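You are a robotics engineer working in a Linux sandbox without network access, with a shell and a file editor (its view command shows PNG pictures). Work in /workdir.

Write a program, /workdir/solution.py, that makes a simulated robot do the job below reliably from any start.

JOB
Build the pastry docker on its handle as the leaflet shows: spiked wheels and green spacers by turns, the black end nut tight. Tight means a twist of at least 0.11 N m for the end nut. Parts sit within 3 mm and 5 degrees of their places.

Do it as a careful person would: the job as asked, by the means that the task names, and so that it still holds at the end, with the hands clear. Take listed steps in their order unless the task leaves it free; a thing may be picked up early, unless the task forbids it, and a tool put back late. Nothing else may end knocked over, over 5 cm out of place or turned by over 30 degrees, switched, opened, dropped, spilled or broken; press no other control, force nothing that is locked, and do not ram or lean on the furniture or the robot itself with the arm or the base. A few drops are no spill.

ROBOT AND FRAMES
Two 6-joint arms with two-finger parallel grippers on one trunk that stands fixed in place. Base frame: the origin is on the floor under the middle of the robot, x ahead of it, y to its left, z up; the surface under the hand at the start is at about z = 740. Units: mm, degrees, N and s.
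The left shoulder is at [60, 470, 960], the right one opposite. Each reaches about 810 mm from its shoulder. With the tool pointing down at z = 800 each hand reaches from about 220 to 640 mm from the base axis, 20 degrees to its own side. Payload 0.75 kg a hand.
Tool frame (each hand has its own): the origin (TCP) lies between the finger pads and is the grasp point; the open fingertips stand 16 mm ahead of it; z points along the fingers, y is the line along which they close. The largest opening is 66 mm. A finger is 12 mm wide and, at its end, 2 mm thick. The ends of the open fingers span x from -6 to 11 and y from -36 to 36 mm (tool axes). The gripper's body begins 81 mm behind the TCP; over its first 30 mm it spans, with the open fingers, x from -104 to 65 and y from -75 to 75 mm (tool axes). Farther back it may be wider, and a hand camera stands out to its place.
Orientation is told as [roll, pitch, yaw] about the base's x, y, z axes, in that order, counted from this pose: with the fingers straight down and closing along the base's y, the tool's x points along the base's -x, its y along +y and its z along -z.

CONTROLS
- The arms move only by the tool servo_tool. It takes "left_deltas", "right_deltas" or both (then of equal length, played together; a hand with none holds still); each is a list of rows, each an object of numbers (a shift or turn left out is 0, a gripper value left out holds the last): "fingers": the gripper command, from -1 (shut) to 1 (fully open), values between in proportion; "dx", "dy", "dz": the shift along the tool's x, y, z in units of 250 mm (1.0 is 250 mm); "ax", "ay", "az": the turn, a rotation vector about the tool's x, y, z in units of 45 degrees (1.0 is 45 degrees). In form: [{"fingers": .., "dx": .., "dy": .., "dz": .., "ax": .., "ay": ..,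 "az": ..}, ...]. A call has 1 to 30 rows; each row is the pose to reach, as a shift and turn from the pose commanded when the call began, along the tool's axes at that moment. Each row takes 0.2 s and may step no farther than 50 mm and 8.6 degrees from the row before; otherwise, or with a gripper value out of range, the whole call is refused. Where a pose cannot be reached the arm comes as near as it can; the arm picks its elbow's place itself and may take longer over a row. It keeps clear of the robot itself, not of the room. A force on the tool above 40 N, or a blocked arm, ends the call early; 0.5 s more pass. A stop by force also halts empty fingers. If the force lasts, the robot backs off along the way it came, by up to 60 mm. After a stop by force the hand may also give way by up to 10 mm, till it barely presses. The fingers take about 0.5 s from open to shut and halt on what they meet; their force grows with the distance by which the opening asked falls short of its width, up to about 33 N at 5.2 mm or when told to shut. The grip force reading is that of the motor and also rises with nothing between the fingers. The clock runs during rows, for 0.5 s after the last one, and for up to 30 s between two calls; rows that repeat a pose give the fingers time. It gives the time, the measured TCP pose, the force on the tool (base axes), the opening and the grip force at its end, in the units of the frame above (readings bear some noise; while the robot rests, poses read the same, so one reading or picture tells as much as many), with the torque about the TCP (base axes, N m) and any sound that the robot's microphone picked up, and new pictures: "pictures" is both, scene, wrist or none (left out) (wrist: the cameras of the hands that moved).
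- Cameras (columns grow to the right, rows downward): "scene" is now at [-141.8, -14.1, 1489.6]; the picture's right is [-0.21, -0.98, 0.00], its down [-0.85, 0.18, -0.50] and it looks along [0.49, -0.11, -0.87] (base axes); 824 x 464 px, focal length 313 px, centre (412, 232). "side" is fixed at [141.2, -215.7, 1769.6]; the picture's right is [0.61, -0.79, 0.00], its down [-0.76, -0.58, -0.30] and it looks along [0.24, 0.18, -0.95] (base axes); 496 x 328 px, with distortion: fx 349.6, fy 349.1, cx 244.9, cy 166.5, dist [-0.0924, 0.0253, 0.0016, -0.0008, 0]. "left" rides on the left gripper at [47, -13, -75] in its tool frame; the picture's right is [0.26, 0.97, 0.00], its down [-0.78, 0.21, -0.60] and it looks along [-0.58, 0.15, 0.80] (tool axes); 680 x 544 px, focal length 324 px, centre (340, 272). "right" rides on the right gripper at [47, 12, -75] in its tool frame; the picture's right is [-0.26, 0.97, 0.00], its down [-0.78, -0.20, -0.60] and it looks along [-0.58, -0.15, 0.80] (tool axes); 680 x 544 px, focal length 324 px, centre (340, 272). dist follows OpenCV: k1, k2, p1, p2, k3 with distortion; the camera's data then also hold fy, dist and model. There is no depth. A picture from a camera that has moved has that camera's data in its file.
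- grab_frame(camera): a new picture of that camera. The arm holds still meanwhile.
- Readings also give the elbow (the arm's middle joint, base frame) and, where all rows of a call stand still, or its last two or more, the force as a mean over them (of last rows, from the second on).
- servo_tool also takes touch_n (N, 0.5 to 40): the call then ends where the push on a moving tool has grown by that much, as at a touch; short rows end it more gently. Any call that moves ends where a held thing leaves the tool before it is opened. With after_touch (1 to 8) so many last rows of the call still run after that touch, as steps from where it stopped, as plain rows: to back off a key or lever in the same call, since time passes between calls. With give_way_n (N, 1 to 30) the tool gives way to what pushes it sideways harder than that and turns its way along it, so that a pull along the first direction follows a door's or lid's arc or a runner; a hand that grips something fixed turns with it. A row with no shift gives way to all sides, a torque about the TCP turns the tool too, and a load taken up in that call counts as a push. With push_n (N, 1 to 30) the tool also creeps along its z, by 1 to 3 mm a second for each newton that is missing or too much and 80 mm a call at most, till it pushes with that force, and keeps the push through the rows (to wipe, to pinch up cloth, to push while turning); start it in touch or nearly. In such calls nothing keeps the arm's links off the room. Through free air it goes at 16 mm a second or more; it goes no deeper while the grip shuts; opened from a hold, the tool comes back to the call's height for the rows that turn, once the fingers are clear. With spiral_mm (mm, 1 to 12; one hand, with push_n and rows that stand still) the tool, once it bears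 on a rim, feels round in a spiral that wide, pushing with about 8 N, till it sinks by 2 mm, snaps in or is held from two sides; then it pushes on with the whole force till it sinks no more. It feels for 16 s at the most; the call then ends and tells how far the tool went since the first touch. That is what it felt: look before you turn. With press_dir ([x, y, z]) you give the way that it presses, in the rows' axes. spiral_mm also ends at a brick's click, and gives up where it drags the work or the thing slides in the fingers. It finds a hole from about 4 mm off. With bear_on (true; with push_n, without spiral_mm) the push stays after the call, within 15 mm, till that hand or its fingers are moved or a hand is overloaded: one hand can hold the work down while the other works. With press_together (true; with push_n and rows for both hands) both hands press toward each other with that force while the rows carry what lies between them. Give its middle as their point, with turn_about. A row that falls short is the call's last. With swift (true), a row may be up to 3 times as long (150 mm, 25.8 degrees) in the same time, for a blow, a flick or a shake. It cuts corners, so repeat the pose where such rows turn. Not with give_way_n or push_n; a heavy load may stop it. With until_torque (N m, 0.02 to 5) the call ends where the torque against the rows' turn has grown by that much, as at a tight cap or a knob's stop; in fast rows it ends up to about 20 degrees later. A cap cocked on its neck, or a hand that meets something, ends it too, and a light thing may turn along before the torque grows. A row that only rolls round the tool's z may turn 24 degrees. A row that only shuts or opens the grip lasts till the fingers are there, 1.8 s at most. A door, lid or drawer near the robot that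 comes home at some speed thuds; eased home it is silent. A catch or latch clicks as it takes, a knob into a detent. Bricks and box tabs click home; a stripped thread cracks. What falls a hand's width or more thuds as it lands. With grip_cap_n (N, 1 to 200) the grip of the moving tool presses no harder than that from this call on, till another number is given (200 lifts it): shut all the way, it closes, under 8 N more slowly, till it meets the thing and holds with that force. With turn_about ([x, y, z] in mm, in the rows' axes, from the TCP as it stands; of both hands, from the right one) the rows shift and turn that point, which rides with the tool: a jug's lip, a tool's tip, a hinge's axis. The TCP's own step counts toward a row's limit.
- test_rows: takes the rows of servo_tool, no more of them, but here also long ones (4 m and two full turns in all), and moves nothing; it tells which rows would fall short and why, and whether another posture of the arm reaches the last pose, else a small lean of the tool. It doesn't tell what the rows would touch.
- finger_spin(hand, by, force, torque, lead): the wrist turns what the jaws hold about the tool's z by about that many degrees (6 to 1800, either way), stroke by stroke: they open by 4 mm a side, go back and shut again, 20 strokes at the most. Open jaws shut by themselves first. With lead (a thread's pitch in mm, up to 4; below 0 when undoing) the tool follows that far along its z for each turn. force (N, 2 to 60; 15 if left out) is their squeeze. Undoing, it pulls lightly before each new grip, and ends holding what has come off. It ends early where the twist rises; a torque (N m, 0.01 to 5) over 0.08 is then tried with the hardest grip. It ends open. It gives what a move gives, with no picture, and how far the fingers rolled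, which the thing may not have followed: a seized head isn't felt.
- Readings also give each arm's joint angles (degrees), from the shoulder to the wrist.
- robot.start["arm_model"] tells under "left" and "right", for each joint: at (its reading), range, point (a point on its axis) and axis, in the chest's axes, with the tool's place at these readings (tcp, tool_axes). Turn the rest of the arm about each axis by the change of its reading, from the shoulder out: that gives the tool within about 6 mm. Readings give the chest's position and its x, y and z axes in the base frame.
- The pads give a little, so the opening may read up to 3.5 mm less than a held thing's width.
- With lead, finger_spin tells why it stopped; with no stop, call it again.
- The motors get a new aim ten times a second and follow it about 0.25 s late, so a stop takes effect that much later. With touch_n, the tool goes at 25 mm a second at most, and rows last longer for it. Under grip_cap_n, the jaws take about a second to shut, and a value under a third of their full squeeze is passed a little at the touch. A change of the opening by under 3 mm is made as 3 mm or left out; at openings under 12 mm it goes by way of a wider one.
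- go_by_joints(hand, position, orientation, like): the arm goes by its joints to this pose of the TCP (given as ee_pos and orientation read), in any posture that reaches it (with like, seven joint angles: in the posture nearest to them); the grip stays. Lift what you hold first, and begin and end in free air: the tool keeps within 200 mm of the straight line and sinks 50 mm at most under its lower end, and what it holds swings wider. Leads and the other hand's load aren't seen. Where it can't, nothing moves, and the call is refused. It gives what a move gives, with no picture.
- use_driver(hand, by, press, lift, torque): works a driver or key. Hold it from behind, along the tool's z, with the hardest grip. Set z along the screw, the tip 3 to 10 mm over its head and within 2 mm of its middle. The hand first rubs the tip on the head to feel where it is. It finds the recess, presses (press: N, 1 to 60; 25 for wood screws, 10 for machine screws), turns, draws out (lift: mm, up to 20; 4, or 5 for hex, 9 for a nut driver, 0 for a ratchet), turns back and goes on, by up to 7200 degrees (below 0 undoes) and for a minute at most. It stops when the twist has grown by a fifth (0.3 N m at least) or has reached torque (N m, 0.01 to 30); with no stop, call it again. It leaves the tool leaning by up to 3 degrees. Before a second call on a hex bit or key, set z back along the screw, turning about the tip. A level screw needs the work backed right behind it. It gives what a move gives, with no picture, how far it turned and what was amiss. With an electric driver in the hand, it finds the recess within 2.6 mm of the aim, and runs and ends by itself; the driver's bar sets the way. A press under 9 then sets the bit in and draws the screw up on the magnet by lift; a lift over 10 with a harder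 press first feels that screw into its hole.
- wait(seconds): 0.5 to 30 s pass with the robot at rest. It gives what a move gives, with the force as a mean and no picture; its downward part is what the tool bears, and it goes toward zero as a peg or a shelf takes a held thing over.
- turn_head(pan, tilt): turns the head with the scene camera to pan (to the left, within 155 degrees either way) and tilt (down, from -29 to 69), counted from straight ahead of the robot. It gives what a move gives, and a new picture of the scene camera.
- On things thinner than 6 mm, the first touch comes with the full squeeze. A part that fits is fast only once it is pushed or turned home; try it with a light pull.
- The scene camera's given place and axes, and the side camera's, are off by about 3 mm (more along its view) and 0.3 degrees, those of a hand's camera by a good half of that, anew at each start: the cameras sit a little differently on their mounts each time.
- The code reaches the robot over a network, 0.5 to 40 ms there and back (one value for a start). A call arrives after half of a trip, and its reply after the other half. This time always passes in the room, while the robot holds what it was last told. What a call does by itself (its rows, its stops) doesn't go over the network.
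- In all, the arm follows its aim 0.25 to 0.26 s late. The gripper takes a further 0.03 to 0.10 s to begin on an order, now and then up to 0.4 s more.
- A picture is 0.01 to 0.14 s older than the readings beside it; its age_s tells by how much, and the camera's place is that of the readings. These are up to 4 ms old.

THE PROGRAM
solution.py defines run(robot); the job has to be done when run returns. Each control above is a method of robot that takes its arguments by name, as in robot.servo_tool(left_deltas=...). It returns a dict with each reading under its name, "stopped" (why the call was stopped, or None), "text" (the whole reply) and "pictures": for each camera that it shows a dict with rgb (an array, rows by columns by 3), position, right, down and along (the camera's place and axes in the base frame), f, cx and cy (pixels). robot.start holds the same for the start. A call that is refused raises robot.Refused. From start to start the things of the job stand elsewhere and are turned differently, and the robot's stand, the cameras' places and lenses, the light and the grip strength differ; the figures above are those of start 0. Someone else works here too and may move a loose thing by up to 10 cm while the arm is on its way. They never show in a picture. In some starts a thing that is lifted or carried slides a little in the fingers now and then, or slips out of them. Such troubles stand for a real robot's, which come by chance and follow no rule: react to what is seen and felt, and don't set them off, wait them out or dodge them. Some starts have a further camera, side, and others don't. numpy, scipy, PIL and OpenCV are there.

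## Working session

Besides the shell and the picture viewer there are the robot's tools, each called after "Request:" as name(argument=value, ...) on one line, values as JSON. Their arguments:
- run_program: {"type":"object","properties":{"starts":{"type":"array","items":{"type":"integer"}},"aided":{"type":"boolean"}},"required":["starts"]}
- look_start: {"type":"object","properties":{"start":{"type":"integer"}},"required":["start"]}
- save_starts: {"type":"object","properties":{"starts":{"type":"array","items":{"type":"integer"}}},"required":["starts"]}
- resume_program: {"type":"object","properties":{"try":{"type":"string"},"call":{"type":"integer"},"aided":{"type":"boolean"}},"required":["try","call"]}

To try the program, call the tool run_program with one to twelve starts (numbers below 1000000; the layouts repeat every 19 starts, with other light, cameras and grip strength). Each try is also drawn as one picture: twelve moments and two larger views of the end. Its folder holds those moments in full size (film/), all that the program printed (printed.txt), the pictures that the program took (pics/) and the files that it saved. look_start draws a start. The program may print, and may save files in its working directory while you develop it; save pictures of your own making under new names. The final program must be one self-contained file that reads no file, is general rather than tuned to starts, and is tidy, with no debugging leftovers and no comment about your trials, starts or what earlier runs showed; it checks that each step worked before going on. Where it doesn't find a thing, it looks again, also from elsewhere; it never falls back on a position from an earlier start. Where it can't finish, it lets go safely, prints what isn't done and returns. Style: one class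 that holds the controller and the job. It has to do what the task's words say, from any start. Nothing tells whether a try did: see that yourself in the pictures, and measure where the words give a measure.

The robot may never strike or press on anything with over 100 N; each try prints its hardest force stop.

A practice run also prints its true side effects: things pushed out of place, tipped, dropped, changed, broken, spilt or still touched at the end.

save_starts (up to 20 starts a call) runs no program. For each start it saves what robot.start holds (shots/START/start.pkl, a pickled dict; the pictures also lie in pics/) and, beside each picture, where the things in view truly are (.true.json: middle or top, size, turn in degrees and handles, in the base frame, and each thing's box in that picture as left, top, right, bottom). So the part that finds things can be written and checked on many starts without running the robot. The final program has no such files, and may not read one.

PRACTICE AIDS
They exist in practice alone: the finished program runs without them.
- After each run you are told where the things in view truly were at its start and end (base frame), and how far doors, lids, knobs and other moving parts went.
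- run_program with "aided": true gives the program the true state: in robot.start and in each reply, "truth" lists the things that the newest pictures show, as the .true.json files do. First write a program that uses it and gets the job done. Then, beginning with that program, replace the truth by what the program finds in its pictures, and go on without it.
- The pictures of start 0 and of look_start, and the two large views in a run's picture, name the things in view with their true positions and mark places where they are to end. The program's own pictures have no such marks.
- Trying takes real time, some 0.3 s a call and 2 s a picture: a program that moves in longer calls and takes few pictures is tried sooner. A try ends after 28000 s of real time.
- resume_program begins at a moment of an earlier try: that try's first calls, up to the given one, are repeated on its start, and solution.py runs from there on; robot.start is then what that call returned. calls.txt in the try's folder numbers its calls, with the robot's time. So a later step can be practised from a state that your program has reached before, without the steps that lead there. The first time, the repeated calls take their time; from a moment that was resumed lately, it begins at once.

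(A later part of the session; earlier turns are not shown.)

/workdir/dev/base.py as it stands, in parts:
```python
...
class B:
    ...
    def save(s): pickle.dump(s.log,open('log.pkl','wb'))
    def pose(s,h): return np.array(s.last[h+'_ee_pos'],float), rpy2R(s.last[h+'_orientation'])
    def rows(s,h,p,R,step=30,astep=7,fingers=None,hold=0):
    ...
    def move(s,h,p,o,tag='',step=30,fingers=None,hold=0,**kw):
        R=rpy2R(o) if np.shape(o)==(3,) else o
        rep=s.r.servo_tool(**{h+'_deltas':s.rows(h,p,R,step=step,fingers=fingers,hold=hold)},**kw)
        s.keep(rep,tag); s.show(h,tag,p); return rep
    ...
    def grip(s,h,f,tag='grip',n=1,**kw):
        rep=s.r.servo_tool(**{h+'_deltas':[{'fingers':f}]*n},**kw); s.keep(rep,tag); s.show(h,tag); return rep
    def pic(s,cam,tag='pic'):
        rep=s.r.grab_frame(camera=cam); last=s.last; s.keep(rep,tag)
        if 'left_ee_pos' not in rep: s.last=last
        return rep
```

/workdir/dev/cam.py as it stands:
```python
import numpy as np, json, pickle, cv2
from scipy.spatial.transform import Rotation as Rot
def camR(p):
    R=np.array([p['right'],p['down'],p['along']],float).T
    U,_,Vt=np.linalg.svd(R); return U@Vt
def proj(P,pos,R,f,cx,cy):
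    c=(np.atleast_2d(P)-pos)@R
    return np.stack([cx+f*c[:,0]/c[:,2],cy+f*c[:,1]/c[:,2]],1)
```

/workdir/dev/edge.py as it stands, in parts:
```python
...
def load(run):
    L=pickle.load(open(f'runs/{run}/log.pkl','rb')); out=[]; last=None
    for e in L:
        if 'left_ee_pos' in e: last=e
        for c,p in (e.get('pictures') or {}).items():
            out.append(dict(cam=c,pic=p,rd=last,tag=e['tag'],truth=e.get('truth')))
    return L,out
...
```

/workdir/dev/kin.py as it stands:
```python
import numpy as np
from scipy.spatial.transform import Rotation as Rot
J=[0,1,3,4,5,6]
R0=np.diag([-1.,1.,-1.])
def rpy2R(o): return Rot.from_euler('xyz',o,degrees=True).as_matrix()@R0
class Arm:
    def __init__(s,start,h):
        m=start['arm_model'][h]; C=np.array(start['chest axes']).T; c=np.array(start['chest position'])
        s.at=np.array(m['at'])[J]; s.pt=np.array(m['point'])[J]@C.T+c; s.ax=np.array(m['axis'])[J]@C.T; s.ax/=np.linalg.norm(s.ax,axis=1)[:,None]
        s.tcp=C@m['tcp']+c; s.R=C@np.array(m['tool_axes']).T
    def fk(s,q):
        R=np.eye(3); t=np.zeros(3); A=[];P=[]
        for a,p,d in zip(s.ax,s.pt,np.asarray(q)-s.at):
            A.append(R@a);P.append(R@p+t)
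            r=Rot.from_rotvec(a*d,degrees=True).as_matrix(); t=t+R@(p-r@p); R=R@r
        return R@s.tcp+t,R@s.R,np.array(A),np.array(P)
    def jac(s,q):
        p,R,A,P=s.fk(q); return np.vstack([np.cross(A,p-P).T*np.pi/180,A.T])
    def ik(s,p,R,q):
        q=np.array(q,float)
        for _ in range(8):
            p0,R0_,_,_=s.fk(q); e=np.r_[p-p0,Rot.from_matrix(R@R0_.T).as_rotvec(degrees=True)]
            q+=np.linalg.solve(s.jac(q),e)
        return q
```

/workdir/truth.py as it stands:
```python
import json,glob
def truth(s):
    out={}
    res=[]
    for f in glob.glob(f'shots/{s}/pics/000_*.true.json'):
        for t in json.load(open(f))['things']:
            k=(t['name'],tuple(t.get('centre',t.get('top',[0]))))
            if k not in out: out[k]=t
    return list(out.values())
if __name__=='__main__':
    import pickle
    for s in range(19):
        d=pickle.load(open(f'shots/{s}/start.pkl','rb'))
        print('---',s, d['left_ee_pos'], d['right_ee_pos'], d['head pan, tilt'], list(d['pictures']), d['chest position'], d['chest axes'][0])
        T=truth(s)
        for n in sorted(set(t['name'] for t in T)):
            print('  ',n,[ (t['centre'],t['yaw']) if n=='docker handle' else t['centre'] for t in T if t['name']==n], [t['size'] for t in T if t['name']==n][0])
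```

```bash
cd /workdir; cat > dev/t7.py <<'E'
import sys; sys.path.insert(0,'dev')
from edge import *
from kin import *
np.set_printoptions(suppress=True,linewidth=200,precision=2)
try:
    import matplotlib; matplotlib.use('Agg'); import matplotlib.pyplot as plt
except Exception as e: print(e); plt=None
out={}
for s in (0,1,2):
  L,_=load(f'004_start{s}')
  for h in ('right','left'):
    arm=Arm(L[0],h); D=[]
    for e in L[1:]:
        q=np.array(e[h+'_joint angles'])[J]; qc=arm.ik(*e['cmd'][h],q); qm=arm.ik(np.array(e[h+'_ee_pos']),rpy2R(e[h+'_orientation']),q)
        p,R,A,P=arm.fk(qm); tau=np.cross(A,(p-P)/1000)@e[h+'_wrist_force']+A@e[h+'_wrist_torque']
        D.append(np.r_[qc,qm,tau,e['n'],q])
    out[s,h]=np.array(D)
pickle.dump(out,open('dev/fr.pkl','wb'))
D=out[0,'right']
for d in D[:70]: print(d[:6]-D[0,:6],d[6:12]-D[0,:6],d[:6]-d[6:12],d[12:18],d[18:20])
E
python3 dev/t7.py
```

```text
No module named 'matplotlib'
[0. 0. 0. 0. 0. 0.] [ 0.14 -0.63 -0.27 -0.12  0.04  0.06] [-0.14  0.63  0.27  0.12 -0.04 -0.06] [-0.01 -0.89 -0.67 -0.02  0.13  0.02] [6. 2.]
[-0. -0. -0.  0.  0. -0.] [ 0.14 -0.63 -0.27 -0.12  0.04  0.06] [-0.14  0.63  0.27  0.12 -0.04 -0.06] [ 0.35 -1.2  -1.02  0.1   0.04 -0.02] [1. 0.]
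[ 0.25  0.15 -0.25  0.25  0.25  0.25] [ 0.12 -0.39 -0.27  0.38  0.04  0.05] [ 0.13  0.54  0.02 -0.13  0.21  0.2 ] [ 0.04 -0.06  1.3  -0.1   0.79 -0.04] [1. 0.]
[ 0.5  0.3 -0.5  0.5  0.5  0.5] [ 0.32 -0.29 -0.38  0.44  0.26  0.14] [ 0.18  0.59 -0.12  0.06  0.24  0.36] [ 0.11  0.25  1.77 -0.07  1.   -0.05] [1. 0.]
[ 0.75  0.45 -0.75  0.75  0.75  0.75] [ 0.71 -0.23 -0.33  0.51  0.22  0.52] [ 0.04  0.68 -0.42  0.24  0.53  0.23] [-0.45  0.51  2.01 -0.32  1.05 -0.03] [1. 0.]
[ 1.   0.6 -1.   1.   1.   1. ] [ 0.69  0.01 -0.64  1.07  0.87  0.5 ] [ 0.31  0.59 -0.36 -0.07  0.13  0.5 ] [-0.05  0.89  2.96 -0.11  1.62 -0.  ] [1. 0.]
[ 1.25  0.75 -1.25  1.25  1.25  1.25] [ 1.06  0.19 -0.92  1.08  0.96  0.77] [ 0.19  0.56 -0.33  0.17  0.29  0.48] [-0.18  0.5   2.59 -0.21  1.54 -0.06] [1. 0.]
[ 1.5  0.9 -1.5  1.5  1.5  1.5] [ 1.39  0.45 -1.38  1.22  1.43  1.58] [ 0.11  0.45 -0.12  0.28  0.07 -0.08] [-0.25  0.38  2.12 -0.22  1.24  0.01] [1. 0.]
[ 1.75  1.05 -1.75  1.75  1.75  1.75] [ 1.75  0.41 -1.36  1.65  1.43  1.87] [-0.    0.64 -0.39  0.1   0.32 -0.12] [0.2  0.52 2.33 0.   1.35 0.02] [1. 0.]
[ 2.   1.2 -2.   2.   2.   2. ] [ 1.92  0.63 -1.74  1.94  1.87  2.  ] [ 0.08  0.57 -0.26  0.06  0.13 -0.  ] [-0.04  0.76  2.84 -0.1   1.58 -0.03] [1. 0.]
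[ 2.25  1.35 -2.25  2.25  2.25  2.25] [ 2.19  0.87 -2.04  2.02  2.14  2.16] [ 0.06  0.48 -0.21  0.23  0.11  0.09] [-0.    0.79  2.9  -0.11  1.6  -0.01] [1. 0.]
[ 2.5  1.5 -2.5  2.5  2.5  2.5] [ 2.38  0.94 -2.12  2.38  2.22  2.4 ] [ 0.12  0.56 -0.38  0.12  0.28  0.1 ] [-0.02  1.06  2.97 -0.13  1.71  0.03] [1. 0.]
[ 2.75  1.65 -2.75  2.75  2.75  2.75] [ 2.6   1.15 -2.57  2.53  2.72  2.61] [ 0.15  0.5  -0.18  0.22  0.03  0.14] [-0.42  0.71  2.9  -0.35  1.66 -0.01] [1. 0.]
[ 3.   1.8 -3.   3.   3.   3. ] [ 2.85  1.23 -2.62  2.9   2.75  2.8 ] [ 0.15  0.57 -0.38  0.1   0.25  0.2 ] [ 0.21  0.72  2.33 -0.05  1.37 -0.02] [1. 0.]
[ 2.75  1.65 -2.75  2.75  2.75  2.75] [ 2.78  1.24 -2.64  2.89  2.76  2.64] [-0.03  0.41 -0.11 -0.14 -0.01  0.11] [ 0.17 -0.15  0.4  -0.01  0.43 -0.01] [1. 0.]
[ 2.5  1.5 -2.5  2.5  2.5  2.5] [ 2.57  1.26 -2.68  2.81  2.73  2.44] [-0.07  0.24  0.18 -0.31 -0.23  0.06] [ 0.19  0.32  2.05  0.1   1.26 -0.  ] [1. 0.]
[ 2.25  1.35 -2.25  2.25  2.25  2.25] [ 2.47  1.29 -2.73  2.31  2.83  2.42] [-0.22  0.06  0.48 -0.06 -0.58 -0.17] [-0.03  0.17  0.84  0.01  0.64  0.03] [1. 0.]
[ 2.   1.2 -2.   2.   2.   2. ] [ 2.24  1.24 -2.42  2.09  2.36  2.2 ] [-0.24 -0.04  0.42 -0.09 -0.36 -0.2 ] [ 0.19 -1.04 -1.86  0.22 -0.72  0.02] [1. 0.]
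[ 1.75  1.05 -1.75  1.75  1.75  1.75] [ 1.92  1.29 -2.37  2.09  2.28  1.88] [-0.17 -0.24  0.62 -0.34 -0.53 -0.13] [ 0.35 -0.3  -0.81  0.27 -0.32  0.05] [1. 0.]
[ 1.5  0.9 -1.5  1.5  1.5  1.5] [ 1.64  1.26 -2.02  1.87  1.89  1.62] [-0.14 -0.36  0.52 -0.37 -0.39 -0.12] [ 0.41 -0.84 -1.84  0.25 -0.78  0.01] [1. 0.]
[ 1.25  0.75 -1.25  1.25  1.25  1.25] [ 1.35  1.26 -1.75  1.58  1.63  1.47] [-0.1  -0.51  0.5  -0.33 -0.38 -0.22] [ 0.16 -0.66 -1.98  0.2  -0.98  0.02] [1. 0.]
[ 1.   0.6 -1.   1.   1.   1. ] [ 1.17  1.29 -1.57  1.07  1.35  1.17] [-0.17 -0.69  0.57 -0.07 -0.35 -0.17] [-0.1  -0.64 -1.98  0.02 -1.   -0.01] [1. 0.]
[ 0.75  0.45 -0.75  0.75  0.75  0.75] [ 0.84  1.23 -1.28  0.99  1.18  1.06] [-0.09 -0.78  0.53 -0.24 -0.43 -0.31] [ 0.26 -0.99 -2.3   0.22 -1.06  0.05] [1. 0.]
[ 0.5  0.3 -0.5  0.5  0.5  0.5] [ 0.72  1.26 -1.04  0.7   0.79  0.48] [-0.22 -0.96  0.54 -0.2  -0.29  0.02] [ 0.16 -0.53 -2.31  0.15 -1.28  0.01] [1. 0.]
[ 0.25  0.15 -0.25  0.25  0.25  0.25] [ 0.31  1.3  -0.99  0.76  0.77  0.06] [-0.06 -1.15  0.74 -0.51 -0.52  0.19] [ 0.24 -0.45 -2.34  0.22 -1.42  0.05] [1. 0.]
[-0. -0. -0.  0.  0. -0.] [ 0.03  1.31 -0.72  0.39  0.55 -0.15] [-0.03 -1.31  0.72 -0.39 -0.55  0.15] [ 0.65 -0.28 -2.48  0.38 -1.54  0.03] [1. 0.]
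[-0.25 -0.15  0.25 -0.25 -0.25 -0.25] [-0.24  1.27 -0.5   0.17  0.44 -0.28] [-0.01 -1.42  0.75 -0.42 -0.69  0.03] [ 0.45 -0.22 -2.78  0.27 -1.77  0.02] [1. 0.]
[-0.5 -0.3  0.5 -0.5 -0.5 -0.5] [-0.52  1.26  0.07 -0.12 -0.27 -0.6 ] [ 0.02 -1.56  0.43 -0.38 -0.23  0.1 ] [-0.07  0.11 -2.75  0.05 -1.94  0.02] [1. 0.]
[-0.75 -0.45  0.75 -0.75 -0.75 -0.75] [-0.72  1.14  0.27 -0.26 -0.5  -0.67] [-0.03 -1.59  0.48 -0.49 -0.25 -0.08] [-0.07 -0.37 -3.07  0.04 -1.93  0.05] [1. 0.]
[-1.  -0.6  1.  -1.  -1.  -1. ] [-0.87  0.93  0.65 -0.61 -0.89 -0.84] [-0.13 -1.53  0.35 -0.39 -0.11 -0.16] [ 0.02 -0.03 -2.83  0.07 -1.93  0.01] [1. 0.]
[-1.25 -0.75  1.25 -1.25 -1.25 -1.25] [-1.24  0.78  0.82 -0.62 -0.93 -1.21] [-0.01 -1.53  0.43 -0.63 -0.32 -0.04] [ 0.28 -0.12 -2.88  0.2  -1.88  0.03] [1. 0.]
[-1.5 -0.9  1.5 -1.5 -1.5 -1.5] [-1.31  0.74  0.89 -1.2  -1.   -1.64] [-0.19 -1.64  0.61 -0.3  -0.5   0.14] [ 0.43 -0.1  -2.55  0.2  -1.73 -0.  ] [1. 0.]
[-1.75 -1.05  1.75 -1.75 -1.75 -1.75] [-1.55  0.5   1.32 -1.56 -1.42 -1.79] [-0.2  -1.55  0.43 -0.19 -0.33  0.04] [-0.24 -0.16 -3.02 -0.1  -1.99 -0.01] [1. 0.]
[-2.  -1.2  2.  -2.  -2.  -2. ] [-1.97  0.43  1.48 -1.56 -1.52 -2.1 ] [-0.03 -1.63  0.52 -0.44 -0.48  0.1 ] [ 0.29 -0.59 -2.92  0.16 -1.69  0.04] [1. 0.]
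[-2.25 -1.35  2.25 -2.25 -2.25 -2.25] [-2.07  0.31  1.74 -1.97 -1.98 -2.09] [-0.18 -1.66  0.51 -0.28 -0.27 -0.16] [ 0.2  -0.37 -3.18  0.17 -1.99  0.05] [1. 0.]
[-2.5 -1.5  2.5 -2.5 -2.5 -2.5] [-2.48  0.17  1.85 -1.98 -1.97 -2.51] [-0.02 -1.67  0.65 -0.52 -0.53  0.01] [ 0.63  0.46 -2.41  0.3  -1.83  0.02] [1. 0.]
[-2.75 -1.65  2.75 -2.75 -2.75 -2.75] [-2.73 -0.02  2.28 -2.24 -2.5  -2.67] [-0.02 -1.63  0.47 -0.51 -0.25 -0.08] [ 0.07 -0.32 -2.8   0.03 -1.72  0.03] [1. 0.]
[-3.  -1.8  3.  -3.  -3.  -3. ] [-2.8  -0.05  2.27 -2.76 -2.47 -3.11] [-0.2  -1.75  0.73 -0.24 -0.53  0.11] [ 0.18  0.05 -2.45  0.11 -1.8   0.02] [1. 0.]
[-2.5 -1.5  2.5 -2.5 -2.5 -2.5] [-2.64 -0.02  2.26 -2.48 -2.3  -2.63] [ 0.14 -1.48  0.24 -0.02 -0.2   0.13] [-0.17  1.4   0.55 -0.18 -0.48 -0.05] [1. 0.]
[-2.  -1.2  2.  -2.  -2.  -2. ] [-2.12 -0.11  2.36 -2.19 -2.26 -2.08] [ 0.12 -1.09 -0.36  0.19  0.26  0.08] [-0.53  1.64  1.38 -0.27  0.03 -0.07] [1. 0.]
[-1.5 -0.9  1.5 -1.5 -1.5 -1.5] [-1.71 -0.08  1.6  -1.53 -1.55 -1.86] [ 0.21 -0.82 -0.1   0.03  0.05  0.36] [-0.01  0.84  1.62 -0.08  0.6  -0.06] [1. 0.]
[-1.  -0.6  1.  -1.  -1.  -1. ] [-1.25 -0.1   1.51 -0.87 -1.47 -1.46] [ 0.25 -0.5  -0.51 -0.13  0.47  0.46] [ 0.03  1.12  1.51 -0.08  0.4  -0.05] [1. 0.]
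[-0.5 -0.3  0.5 -0.5 -0.5 -0.5] [-0.69 -0.07  0.91 -0.58 -0.87 -1.07] [ 0.19 -0.23 -0.41  0.08  0.37  0.57] [ 0.07  1.13  2.25 -0.03  0.94 -0.04] [1. 0.]
[-0.  0. -0.  0.  0. -0.] [-0.28 -0.09  0.36  0.14 -0.27 -0.31] [ 0.28  0.09 -0.36 -0.14  0.27  0.31] [-0.06  1.08  2.43 -0.12  1.08 -0.02] [1. 0.]
[-2.91 -0.94 -1.23  0.77 -0.95  0.44] [-2.82 -0.04 -0.99  0.99 -0.57  0.08] [-0.09 -0.9  -0.23 -0.21 -0.38  0.36] [-0.19  1.44  1.1  -0.18  0.29 -0.04] [2. 2.]
[-2.91 -0.94 -1.23  0.77 -0.95  0.44] [-2.84 -0.04 -0.99  0.98 -0.57  0.16] [-0.07 -0.9  -0.23 -0.21 -0.38  0.28] [ 0.17  0.75  0.44 -0.04  0.11 -0.03] [0. 0.]
[ 0.56  0.91 -0.47 -1.6   0.91  0.98] [ 0.28  0.3  -0.79 -1.22  0.54  0.82] [ 0.28  0.61  0.31 -0.37  0.38  0.17] [ 0.08 -1.25 -1.02  0.07 -0.32 -0.01] [2. 0.]
[-0.05 -0.34  0.22 -0.29  0.3  -0.23] [ 0.02  0.29 -0.2  -0.16  0.47 -0.15] [-0.06 -0.63  0.42 -0.13 -0.17 -0.08] [ 0.16 -0.09 -1.73 -0.01 -1.24  0.  ] [1. 2.]
[ 0.09 -1.29  0.3  -2.08  3.21  0.7 ] [ 0.01  0.12 -0.04 -1.6   2.77  0.27] [ 0.07 -1.41  0.34 -0.48  0.44  0.43] [ 0.13  0.24 -2.68  0.15 -2.36  0.01] [2. 0.]
[-0.18 -0.16  0.25 -0.02 -0.25  0.34] [-0.01  0.08  0.   -0.16  0.48  0.42] [-0.17 -0.24  0.25  0.14 -0.73 -0.08] [ 0.57  0.2   0.53  0.14  0.49 -0.03] [2. 0.]
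[0.49 0.38 0.43 1.19 1.37 1.28] [0.18 0.04 0.1  1.35 1.09 0.83] [ 0.31  0.34  0.33 -0.16  0.28  0.46] [-0.39 -0.6  -0.7  -0.23 -0.38 -0.03] [1. 2.]
[0.49 0.38 0.43 1.19 1.37 1.28] [0.18 0.04 0.1  1.35 1.09 0.83] [ 0.31  0.34  0.33 -0.16  0.28  0.46] [-0.02 -0.48 -0.75 -0.1  -0.53 -0.03] [0. 0.]
[ 1.01 -1.76  0.18  0.48 -0.11 -1.54] [ 0.91 -0.16  0.05  0.71  0.29 -1.43] [ 0.1  -1.6   0.13 -0.23 -0.41 -0.11] [-0.38  0.18 -1.89 -0.11 -1.34  0.02] [1. 0.]
[ 2.14  0.2  -2.    0.16 -1.12 -3.56] [ 2.   -0.25 -1.55  0.24 -0.88 -3.27] [ 0.14  0.45 -0.44 -0.08 -0.24 -0.28] [-0.17  0.58  2.53  0.02  1.81  0.06] [2. 2.]
[-2.46  1.72  0.4   0.32 -2.12  2.54] [-2.26  1.11  0.06  0.36 -1.95  2.36] [-0.2   0.62  0.34 -0.04 -0.17  0.19] [ 0.08 -1.24 -0.91  0.06  0.1  -0.03] [3. 2.]
[ 0.23  0.05  0.31 -0.06 -0.09  0.54] [ 0.04  1.02  0.28 -0.1  -0.1   0.56] [ 0.19 -0.97  0.03  0.04  0.   -0.02] [-0.22  1.17  1.12 -0.03  0.08  0.04] [2. 0.]
[-3.61 -0.38 -1.72  0.18 -0.06  0.08] [-3.43  1.02 -1.07  0.22 -0.02  0.03] [-0.18 -1.4  -0.66 -0.04 -0.04  0.05] [-0.01  1.73  0.87 -0.02 -0.02  0.03] [2. 0.]
[-3.61 -0.38 -1.72  0.18 -0.06  0.08] [-3.51  1.06 -1.31  0.15 -0.04 -0.04] [-0.1  -1.45 -0.42  0.03 -0.02  0.12] [0.52 1.94 1.2  0.24 0.02 0.  ] [0. 0.]
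[-0.3  -0.01 -0.83 -1.24 -1.02 -1.64] [-0.48  0.99 -1.2  -1.03 -0.63 -1.47] [ 0.18 -1.    0.37 -0.21 -0.39 -0.17] [-0.08 -0.33 -2.53  0.03 -1.56  0.02] [2. 0.]
[ 0.72  0.41 -0.49 -0.24 -1.08  0.69] [ 0.61  0.98 -1.09 -0.41 -0.75  0.39] [ 0.11 -0.57  0.6   0.17 -0.33  0.3 ] [-0.29 -0.13 -1.06 -0.25 -0.85 -0.02] [1. 2.]
[-0.07 -1.3  -0.05  0.08 -0.58  0.42] [ 0.03  0.31 -0.59  0.1  -0.63  0.21] [-0.11 -1.61  0.54 -0.02  0.05  0.21] [-0.04  0.02 -2.57 -0.02 -2.14  0.01] [1. 0.]
[ 0.11  0.17 -0.28 -0.42  0.07  0.38] [ 0.06  0.29 -0.62 -0.28  0.04  0.22] [ 0.04 -0.12  0.34 -0.14  0.03  0.16] [-0.1  -0.07 -0.37 -0.04 -0.44 -0.04] [1. 2.]
[ 2.9  -1.44 -0.11  0.85  0.   -3.04] [ 2.69  0.21 -0.41  0.82 -0.09 -3.07] [ 0.22 -1.65  0.3   0.03  0.09  0.03] [ 0.07  0.55 -2.14 -0.03 -1.91 -0.  ] [2. 0.]
[ 2.9  -1.44 -0.11  0.85  0.   -3.04] [ 2.72  0.21 -0.41  0.82 -0.09 -3.14] [ 0.18 -1.65  0.3   0.03  0.09  0.09] [-0.28  0.15 -2.54 -0.22 -1.99 -0.03] [0. 0.]
[-1.06 -3.67 -1.17  0.33 -2.57  0.05] [-0.93 -1.97 -0.99  0.38 -2.19 -0.02] [-0.13 -1.7  -0.18 -0.05 -0.38  0.07] [ 0.16  1.8   0.72  0.02 -0.16 -0.02] [2. 2.]
[ 0.79 -0.79  0.05 -1.64  1.04 -0.57] [ 0.65 -1.36 -0.36 -1.39  0.67 -0.6 ] [ 0.14  0.57  0.41 -0.25  0.38  0.03] [-0.18 -1.08 -0.7  -0.05 -0.16 -0.  ] [2. 0.]
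[ 0.31 -2.5  -1.57 -6.18 -0.56  1.03] [ 0.43 -1.3  -1.26 -5.73 -0.1   0.56] [-0.12 -1.19 -0.31 -0.44 -0.46  0.46] [-0.27  1.26  1.12 -0.    0.37 -0.02] [2. 0.]
[-1.35  0.68  0.51 -2.67  0.29  0.18] [-1.14  0.02  0.25 -2.61 -0.06  0.32] [-0.22  0.66  0.26 -0.06  0.35 -0.14] [ 0.02 -1.35 -0.87 -0.12 -0.17 -0.02] [2. 2.]
[ 0.6   0.06 -0.18  1.01 -0.32  0.4 ] [ 0.38 -0.02  0.36  0.87 -0.32  0.1 ] [ 0.22  0.08 -0.54  0.15  0.    0.29] [-0.13  0.64  1.77 -0.13  1.18  0.  ] [2. 0.]
[ 0.6   0.06 -0.18  1.01 -0.32  0.4 ] [ 0.42 -0.    0.34  0.87 -0.31  0.05] [ 0.17  0.07 -0.52  0.15 -0.01  0.34] [-0.07  0.95  1.89 -0.12  1.12 -0.03] [0. 0.]
```

```bash
cd /workdir; cat > dev/t8.py <<'E'
import sys; sys.path.insert(0,'dev')
from edge import *
from kin import *
from scipy.optimize import least_squares
np.set_printoptions(suppress=True,linewidth=200,precision=2)
out=pickle.load(open('dev/fr.pkl','rb'))
for k,D in out.items():
    L,_=load(f'004_start{k[0]}'); arm=Arm(L[0],k[1])
    qc,qm=D[:,:6],D[:,6:12]; e=qc-qm; dq=np.diff(qm,axis=0); e1=e[1:]; idx=np.arange(1,len(D))
    print(k)
    for name,sel,thr in (('slow',idx<44,0.08),('fast',idx>=44,0.8)):
        up=[e1[sel&(dq[:,j]>thr),j] for j in range(6)]; dn=[e1[sel&(dq[:,j]<-thr),j] for j in range(6)]
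        print('  ',name,'half',np.array([(u.mean()-d.mean())/2 for u,d in zip(up,dn)]),'mid',np.array([(u.mean()+d.mean())/2 for u,d in zip(up,dn)]),'sd',np.array([np.r_[u-u.mean(),d-d.mean()].std() for u,d in zip(up,dn)]))
    tau=D[:,12:18]
    # torque against lag
    print('   kp Nm/deg',np.array([np.polyfit(e[:,j],tau[:,j],1)[0] for j in range(6)]))
    w=D[1:,18]==0; print('   creep',np.abs(dq[w]).max(0))
print(arm.jac(qm[0]))
E
python3 dev/t8.py
```

```text
(0, 'right')
   slow half [0.12 1.03 0.37 0.17 0.24 0.11] mid [ 0.02 -0.5   0.1  -0.12 -0.13  0.09] sd [0.08 0.13 0.19 0.13 0.2  0.16]
   fast half [0.16 1.15 0.34 0.21 0.3  0.12] mid [-0.01 -0.55 -0.06 -0.18 -0.1   0.08] sd [0.07 0.06 0.12 0.14 0.18 0.17]
   kp Nm/deg [-0.65 -0.21 -4.29 -0.42  0.88 -0.06]
   creep [0.1  0.04 0.24 0.13 0.22 0.09]
(0, 'left')
   slow half [0.13  nan 0.38 0.2  0.24 0.08] mid [ 0.09   nan -0.09 -0.18 -0.04  0.04] sd [0.08 0.19 0.22 0.12 0.15 0.16]
   fast half [0.16 1.11 0.44 0.19 0.24 0.24] mid [ 0.1  -0.29 -0.1  -0.21 -0.02  0.04] sd [0.08 0.13 0.2  0.12 0.18 0.18]
   kp Nm/deg [-0.97  0.01 -4.47 -0.34  0.47 -0.04]
   creep [0.14 0.07 0.15 0.08 0.11 0.18]
(1, 'right')
   slow half [0.06 1.07 0.55 0.22 0.29 0.05] mid [ 0.09 -0.35 -0.09 -0.15  0.02  0.06] sd [0.1  0.09 0.25 0.15 0.21 0.17]
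   fast half [0.17 0.93 0.17 0.18 0.36 0.12] mid [-0.03 -0.3   0.39 -0.12 -0.18 -0.03] sd [0.18 0.2  0.29 0.13 0.25 0.21]
   kp Nm/deg [-0.3  -0.03 -3.46 -0.31  0.49 -0.04]
   creep [0.14 0.09 0.11 0.15 0.16 0.09]
(1, 'left')
   slow half [0.15 0.98 0.32 0.14 0.12 0.17] mid [ 0.08 -0.64  0.15 -0.28 -0.18  0.21] sd [0.12 0.12 0.19 0.13 0.17 0.18]
   fast half [0.19 1.04 0.26 0.16 0.28 0.28] mid [ 0.13 -0.55  0.09 -0.31 -0.14  0.25] sd [0.14 0.21 0.3  0.14 0.26 0.16]
   kp Nm/deg [-0.64 -0.23 -3.61 -0.32  0.9  -0.08]
   creep [0.13 0.08 0.15 0.29 0.1  0.14]
(2, 'right')
   slow half [0.11 0.78 0.45 0.17 0.2  0.1 ] mid [ 0.01 -0.34  0.07 -0.1  -0.08 -0.03] sd [0.07 0.48 0.24 0.15 0.17 0.14]
   fast half [0.18 0.96 0.35 0.19 0.19 0.21] mid [ 0.02 -0.52  0.05 -0.13 -0.2   0.05] sd [0.14 0.14 0.25 0.13 0.2  0.21]
   kp Nm/deg [-0.9   0.09 -4.21 -0.38  0.92 -0.05]
   creep [0.05 0.04 0.05 0.14 0.2  0.25]
(2, 'left')
   slow half [0.13  nan 0.33 0.13 0.14 0.14] mid [ 0.06   nan -0.02 -0.21 -0.05  0.08] sd [0.07 0.08 0.17 0.11 0.15 0.15]
   fast half [0.11 0.99 0.25 0.18 0.25 0.16] mid [ 0.09 -0.45 -0.04 -0.2  -0.06  0.13] sd [0.12 0.02 0.26 0.12 0.21 0.19]
   kp Nm/deg [-0.67 -0.23 -3.34 -0.28  0.77 -0.04]
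   creep [0.1  0.09 0.1  0.14 0.13 0.39]
[[-5.31  0.03 -3.32 -2.36 -2.53  0.  ]
 [-5.59 -0.03  3.15 -2.48  2.4   0.  ]
 [-0.   -7.71 -5.03  0.    0.09 -0.  ]
 [ 0.    0.69  0.69 -0.71  0.69  0.02]
 [ 0.    0.73  0.73  0.67  0.73 -0.02]
 [-1.    0.   -0.    0.21 -0.    1.  ]]/workdir/dev/t8.py:13: RuntimeWarning: Mean of empty slice.
  print('  ',name,'half',np.array([(u.mean()-d.mean())/2 for u,d in zip(up,dn)]),'mid',np.array([(u.mean()+d.mean())/2 for u,d in zip(up,dn)]),'sd',np.array([np.r_[u-u.mean(),d-d.mean()].std() for u,d in zip(up,dn)]))
numpy/_core/_methods.py:144: RuntimeWarning: invalid value encountered in scalar divide
  ret = ret.dtype.type(ret / rcount)
```

```bash
cd /workdir; cat > dev/t9.py <<'E'
import sys; sys.path.insert(0,'.')
from truth import truth
import numpy as np
for s in range(19):
    T=truth(s); H=[t for t in T if t['name']=='docker handle'][0]; a=np.radians(H['yaw']+90); u=np.array([np.cos(a),np.sin(a)]); v=np.array([-u[1],u[0]]); O=np.array(H['centre'][:2])-84*u
    f=lambda p:(round((p-O)@u),round((p-O)@v))
    d=lambda p,sg:round(np.hypot(p[0]-60,p[1]-sg*470))
    Lf=[t for t in T if t['name']=='docker leaflet']
    print(s,'axle',O.round(),d(O,-1),d(O,1),'leaf',[(f(np.array(t['centre'][:2])),t['yaw']-H['yaw']) for t in Lf])
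    print('   W',[(f(np.array(t['centre'][:2])),d(t['centre'],-1),d(t['centre'],1)) for t in T if t['name']=='spiked wheel'])
    print('   S',[(f(np.array(t['centre'][:2])),d(t['centre'],-1)) for t in T if t['name'] in('green spacer','end nut')])
E
python3 dev/t9.py
cat > dev/e3.py <<'E'
def run(robot):
    b=B(robot)
    try:
        b.move('left',[380,170,980],[0,0,-45],'l')
        b.move('right',[330,-200,930],[0,0,0],'r',hold=1)
        def test(h,p,o):
            p0,Rc=b.pose(h); R=rpy2R(o); rows=[]
            for pp in ([p[0],p[1],p0[2]],p):
                d=Rc.T@(np.array(pp,float)-p0); w=Rot.from_matrix(Rc.T@R).as_rotvec(degrees=True)
                rows.append({k:float(v) for k,v in zip(('dx','dy','dz','ax','ay','az'),np.r_[d/250,w/45])})
            r=robot.test_rows(**{h+'_deltas':rows}); print(h,p,o,{k:v for k,v in r.items() if k not in('truth','pictures')})
        for p in ([260,-250,757],[230,-250,757],[200,-250,757],[170,-250,757],[204,-384,757],[207,-103,757],[460,-40,757],[500,0,757]):
            for o in ([0,0,0],[0,0,90],[0,25,0]): test('right',p,o)
        for f in (1,0.3,-0.4,-1):
            b.grip('right',f,n=3); b.grip('left',f,n=3); b.pic('right'); b.pic('left')
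        b.grip('right',1,n=3); b.grip('left',1,n=3)
        b.move('left',[400,60,960],[0,-50,-75],'l',hold=1); b.move('left',[400,60,960],[0,-50,-75],'l',hold=1)
        for o in (0,45,90,135,-45,-90):
            b.move('right',[420,-140,950],[0,0,o],'r',hold=1); b.pic('left')
        b.move('right',[330,-200,1000],[0,0,0],'r',hold=1)
        b.move('right',[280,-200,950],[0,30,0],'r',hold=1); b.pic('right'); b.pic('scene')
    finally:
        b.save()
E
cat dev/base.py dev/e3.py > solution.py
```

```text
0 axle [ 396. -146.] 467 702 leaf []
   W [((-93, -1), 399, 669), ((-38, 208), 600, 500), ((81, 114), 604, 643), ((63, 253), 695, 523), ((153, 216), 726, 614)]
   S [((39, -224), 404), ((-140, -127), 278), ((55, -162), 435), ((-28, -183), 350), ((128, -78), 534)]
1 axle [ 360. -111.] 468 654 leaf [((356, 0), -3.0)]
   W [((-117, 69), 477, 537), ((-46, 252), 673, 427), ((57, 121), 601, 593), ((70, 237), 707, 525), ((156, 170), 698, 634)]
   S [((-60, -109), 345), ((-11, -118), 370), ((158, -88), 519), ((-110, -151), 281), ((82, -106), 447)]
2 axle [ 368. -149.] 445 691 leaf [((317, 46), 3.0)]
   W [((-82, 106), 494, 558), ((-77, 229), 610, 459), ((18, 120), 553, 604), ((66, 218), 662, 566), ((126, 116), 615, 679)]
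   S [((-68, -24), 385), ((45, -199), 356), ((-8, -100), 367), ((39, -100), 402), ((147, -173), 461)]
3 axle [334. -92.] 467 625 leaf [((352, -4), 15.0)]
   W [((-83, 156), 582, 449), ((53, 290), 753, 458), ((62, 111), 594, 577), ((68, 198), 674, 522), ((154, 80), 619, 664)]
   S [((9, -91), 395), ((77, -134), 409), ((-38, -67), 390), ((-63, -106), 344), ((163, -96), 499)]
4 axle [ 363. -143.] 446 684 leaf [((357, 94), 9.0)]
   W [((-93, 101), 463, 559), ((-89, 203), 555, 463), ((25, 122), 551, 582), ((96, 290), 727, 485), ((179, 104), 651, 680)]
   S [((-79, -13), 380), ((-64, -65), 356), ((154, -90), 531), ((-51, -175), 309), ((60, -100), 441)]
5 axle [ 291. -162.] 385 673 leaf [((330, 18), 3.0)]
   W [((-67, 38), 391, 611), ((-58, 121), 472, 539), ((41, 102), 494, 605), ((92, 270), 667, 512), ((143, 162), 599, 624)]
   S [((95, -85), 382), ((-26, -123), 269), ((133, -195), 357), ((9, -174), 259), ((164, -147), 405)]
6 axle [ 420. -116.] 505 688 leaf []
   W [((-91, 3), 445, 644), ((-47, 165), 604, 524), ((41, 117), 617, 616), ((116, 213), 739, 600), ((130, 95), 664, 691)]
   S [((-119, -62), 377), ((99, -222), 482), ((-10, -73), 449), ((-54, -89), 406), ((172, -204), 557)]
7 axle [ 412. -149.] 477 712 leaf []
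   W [((-75, 89), 498, 597), ((-108, 201), 580, 484), ((19, 99), 562, 640), ((-23, 272), 681, 481), ((129, 176), 692, 657)]
   S [((78, -121), 472), ((58, -73), 478), ((-99, -95), 339), ((92, -180), 463), ((145, -53), 563)]
8 axle [ 355. -127.] 453 666 leaf [((374, 0), -1.0)]
   W [((-93, 95), 495, 537), ((-60, 238), 641, 440), ((37, 104), 559, 605), ((66, 231), 685, 537), ((150, 158), 668, 648)]
   S [((-62, -93), 341), ((-125, -129), 277), ((64, -80), 434), ((168, -140), 485), ((144, -86), 493)]
9 axle [ 333. -187.] 393 711 leaf []
   W [((-104, 143), 458, 541), ((95, 300), 689, 513), ((-4, 93), 462, 625), ((110, 210), 624, 589), ((133, 114), 568, 678)]
   S [((-82, -110), 258), ((-129, -197), 168), ((-9, -79), 334), ((121, -61), 452), ((72, -226), 350)]
10 axle [ 370. -131.] 459 677 leaf [((371, -20), -7.0)]
   W [((-97, 23), 412, 624), ((-35, 243), 631, 442), ((53, 75), 550, 632), ((87, 222), 681, 531), ((181, 129), 680, 662)]
   S [((48, -126), 428), ((-9, -146), 368), ((-23, -86), 387), ((142, -212), 490), ((156, -110), 534)]
11 axle [ 357. -235.] 379 765 leaf []
   W [((-66, 81), 384, 668), ((-113, 246), 502, 496), ((25, 159), 503, 627), ((89, 292), 647, 547), ((126, 144), 567, 689)]
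   S [((92, -176), 406), ((80, -79), 416), ((6, -69), 350), ((164, -171), 479), ((143, -58), 482)]
12 axle [274. -80.] 445 591 leaf [((375, 85), 7.0)]
   W [((-62, 84), 507, 488), ((-71, 232), 650, 354), ((44, 103), 557, 526), ((138, 298), 773, 467), ((151, 144), 642, 569)]
   S [((-65, -30), 395), ((31, -101), 370), ((54, -162), 336), ((129, -115), 422), ((186, -94), 478)]
13 axle [357. -91.] 481 635 leaf [((379, 49), 4.0)]
   W [((-91, 67), 477, 543), ((-94, 180), 575, 434), ((0, 111), 565, 532), ((169, 260), 787, 517), ((178, 122), 694, 621)]
   S [((-45, -126), 364), ((-53, -176), 331), ((-32, -73), 408), ((208, -177), 572), ((146, -81), 551)]
14 axle [ 388. -182.] 436 730 leaf []
   W [((-101, 103), 444, 598), ((-10, 190), 568, 556), ((39, 99), 531, 659), ((23, 292), 670, 492), ((78, 207), 636, 593)]
   S [((-64, -56), 351), ((-11, -106), 370), ((80, -81), 463), ((-4, -229), 341), ((126, -95), 500)]
15 axle [ 360. -127.] 456 668 leaf []
   W [((-80, 39), 447, 596), ((-83, 180), 576, 472), ((37, 119), 574, 592), ((108, 303), 769, 525), ((127, 137), 642, 640)]
   S [((21, -142), 370), ((-7, -101), 375), ((109, 71), 580), ((-104, -90), 322), ((121, -115), 468)]
16 axle [ 378. -129.] 466 678 leaf [((363, 7), -2.0)]
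   W [((-112, 19), 423, 609), ((-73, 196), 600, 476), ((14, 111), 565, 596), ((155, 248), 757, 610), ((132, 147), 663, 652)]
   S [((9, -120), 388), ((-68, -136), 320), ((133, -212), 452), ((-73, -225), 260), ((113, -90), 490)]
17 axle [ 363. -146.] 444 687 leaf [((351, -32), 3.0)]
   W [((49, 157), 601, 594), ((-91, 152), 535, 510), ((27, 72), 518, 643), ((-17, 253), 656, 479), ((140, 112), 619, 690)]
   S [((-87, -122), 294), ((114, -224), 403), ((119, -155), 435), ((-41, -229), 259), ((126, -87), 476)]
18 axle [391. -95.] 500 655 leaf [((366, 95), -3.0)]
   W [((-105, 54), 477, 564), ((-47, 195), 628, 462), ((43, 162), 651, 540), ((106, 303), 801, 488), ((193, 106), 714, 682)]
   S [((-65, -20), 442), ((105, -237), 475), ((66, -96), 494), ((23, -137), 436), ((126, -126), 533)]
```

Request:
run_program(starts=[0], aided=true)

```text
start 0: the program ran to its end; ended at 44 s after 62 calls; force stops 0; side effects: none; picture: runs/005_start0/film.png
truly, at the start (base frame, mm): spiked wheel middle [303.0, -153.0, 745.0], turned -118.0 degrees; green spacer middle [451.0, -367.0, 745.0], turned 100.0 degrees; spiked wheel middle [344.0, 59.0, 745.0], turned -77.0 degrees; green spacer middle [265.0, -282.0, 745.0], turned 55.0 degrees; spiked wheel middle [469.0, -26.0, 745.0], turned 113.0 degrees; green spacer middle [462.0, -304.0, 745.0], turned -73.0 degrees; spiked wheel middle [441.0, 111.0, 745.0], turned -141.0 degrees; green spacer middle [381.0, -330.0, 745.0], turned -133.0 degrees; spiked wheel middle [534.0, 80.0, 745.0], turned 93.0 degrees; end nut middle [529.0, -215.0, 748.0], turned -48.0 degrees; large thumb nut middle [324.0, 290.0, 748.0], turned -86.0 degrees; docker handle middle [480.0, -140.0, 812.0], turned -86.0 degrees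; screw spindle middle [441.0, 329.0, 774.0], turned -86.0 degrees; spindle block middle [441.0, 329.0, 757.0], turned -86.0 degrees; large thumb nut middle [319.0, 350.0, 748.0], turned -86.0 degrees
truly, at the end (base frame, mm): spiked wheel middle [303.0, -153.0, 745.0], turned -118.0 degrees; green spacer middle [451.0, -367.0, 745.0], turned 100.0 degrees; spiked wheel middle [344.0, 59.0, 745.0], turned -77.0 degrees; green spacer middle [265.0, -282.0, 745.0], turned 55.0 degrees; spiked wheel middle [469.0, -26.0, 745.0], turned 113.0 degrees; green spacer middle [462.0, -304.0, 745.0], turned -73.0 degrees; spiked wheel middle [441.0, 111.0, 745.0], turned -141.0 degrees; green spacer middle [381.0, -330.0, 745.0], turned -133.0 degrees; spiked wheel middle [534.0, 80.0, 745.0], turned 93.0 degrees; end nut middle [529.0, -215.0, 748.0], turned -48.0 degrees; docker handle middle [480.0, -140.0, 812.0], turned -86.0 degrees; large thumb nut middle [324.0, 290.0, 748.0], turned -86.0 degrees; screw spindle middle [441.0, 329.0, 774.0], turned -86.0 degrees; spindle block middle [441.0, 329.0, 757.0], turned -86.0 degrees; large thumb nut middle [319.0, 350.0, 748.0], turned -86.0 degrees; docker leaflet middle [747.0, -65.0, 873.0], turned -94.0 degrees
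0] open 66.0 0.1 None
grip right t 8.1 want None got [330.3, -199.1, 935.7] [0.4, -0.4, 0.2] F [-0.9, -0.6, 3.1] T [-0.21, 0.15, 0.01] open 42.9 0.1 None
grip left t 9.4 want None got [379.5, 169.3, 972.3] [-0.4, 1.2, -44.9] F [7.4, -7.9, 0.7] T [0.16, 0.03, 0.02] open 42.9 0.0 None
grip right t 10.8 want None got [330.2, -198.9, 935.6] [0.5, -0.4, 0.3] F [0.1, 0.5, 2.6] T [-0.24, 0.16, 0.05] open 20.0 0.0 None
grip left t 12.2 want None got [379.6, 169.4, 972.3] [-0.4, 1.2, -44.9] F [4.2, -3.0, -1.5] T [-0.12, -0.06, 0.05] open 20.0 0.1 None
grip right t 13.5 want None got [330.1, -198.7, 935.6] [0.6, -0.3, 0.1] F [-0.8, -0.1, 3.8] T [-0.23, 0.15, 0.03] open 0.0 25.6 None
grip left t 14.9 want None got [379.7, 169.4, 972.3] [-0.3, 1.2, -44.9] F [2.9, -3.3, -0.3] T [-0.11, -0.03, 0.0] open 0.0 26.2 None
grip right t 16.5 want None got [330.3, -199.0, 934.3] [0.5, -0.3, 0.2] F [-3.4, -2.2, 0.0] T [0.17, -0.17, -0.01] open 65.8 0.0 None
grip left t 18.9 want None got [379.4, 169.7, 972.4] [-0.3, 1.3, -44.9] F [-2.6, 1.3, -0.5] T [-0.16, -0.14, -0.03] open 65.8 0.1 None
l left t 21.4 want [400  60 960] got [399.8, 58.6, 978.4] [2.0, -51.8, -76.8] F [0.0, -0.6, 3.1] T [0.09, 0.09, -0.17] open 65.8 0.1 None
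l left t 22.3 want [400  60 960] got [400.0, 60.2, 961.2] [0.6, -50.0, -75.5] F [-0.4, -0.4, 1.3] T [-0.07, 0.03, -0.01] open 65.8 0.0 None
r right t 23.9 want [ 420 -140  950] got [418.0, -140.7, 947.2] [-0.3, 0.0, -0.3] F [-8.9, -6.9, -2.5] T [0.2, -0.16, -0.04] open 65.8 0.0 None
r right t 26.0 want [ 420 -140  950] got [420.9, -140.3, 950.3] [0.0, 0.3, 45.0] F [-2.2, -2.7, 1.0] T [-0.17, 0.12, -0.02] open 65.8 0.1 None
r right t 28.2 want [ 420 -140  950] got [421.0, -140.2, 950.3] [0.3, 0.1, 90.2] F [0.1, 0.6, 2.1] T [-0.21, 0.11, 0.01] open 65.8 0.1 None
r right t 30.4 want [ 420 -140  950] got [421.3, -140.1, 945.9] [0.0, 0.0, 134.9] F [0.4, 0.9, -0.2] T [0.03, -0.1, 0.0] open 65.8 0.0 None
r right t 36.3 want [ 420 -140  950] got [419.1, -140.6, 944.8] [-0.5, 0.1, -44.8] F [-2.6, -3.1, -3.2] T [0.17, -0.14, 0.01] open 65.8 0.0 None
r right t 38.5 want [ 420 -140  950] got [419.3, -140.8, 946.1] [-0.4, -0.4, -90.1] F [2.2, 1.5, -2.2] T [-0.05, 0.13, 0.0] open 65.8 0.0 None
r right t 41.9 want [ 330 -200 1000] got [332.2, -197.5, 1000.9] [0.2, -0.4, -0.4] F [7.6, 6.4, 0.5] T [0.14, -0.23, -0.02] open 65.8 0.1 None
r right t 43.6 want [ 280 -200  950] got [279.7, -199.7, 961.0] [1.4, 28.2, 0.8] F [0.0, 0.3, 2.0] T [0.04, -0.2, -0.09] open 65.8 0.0 None
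```

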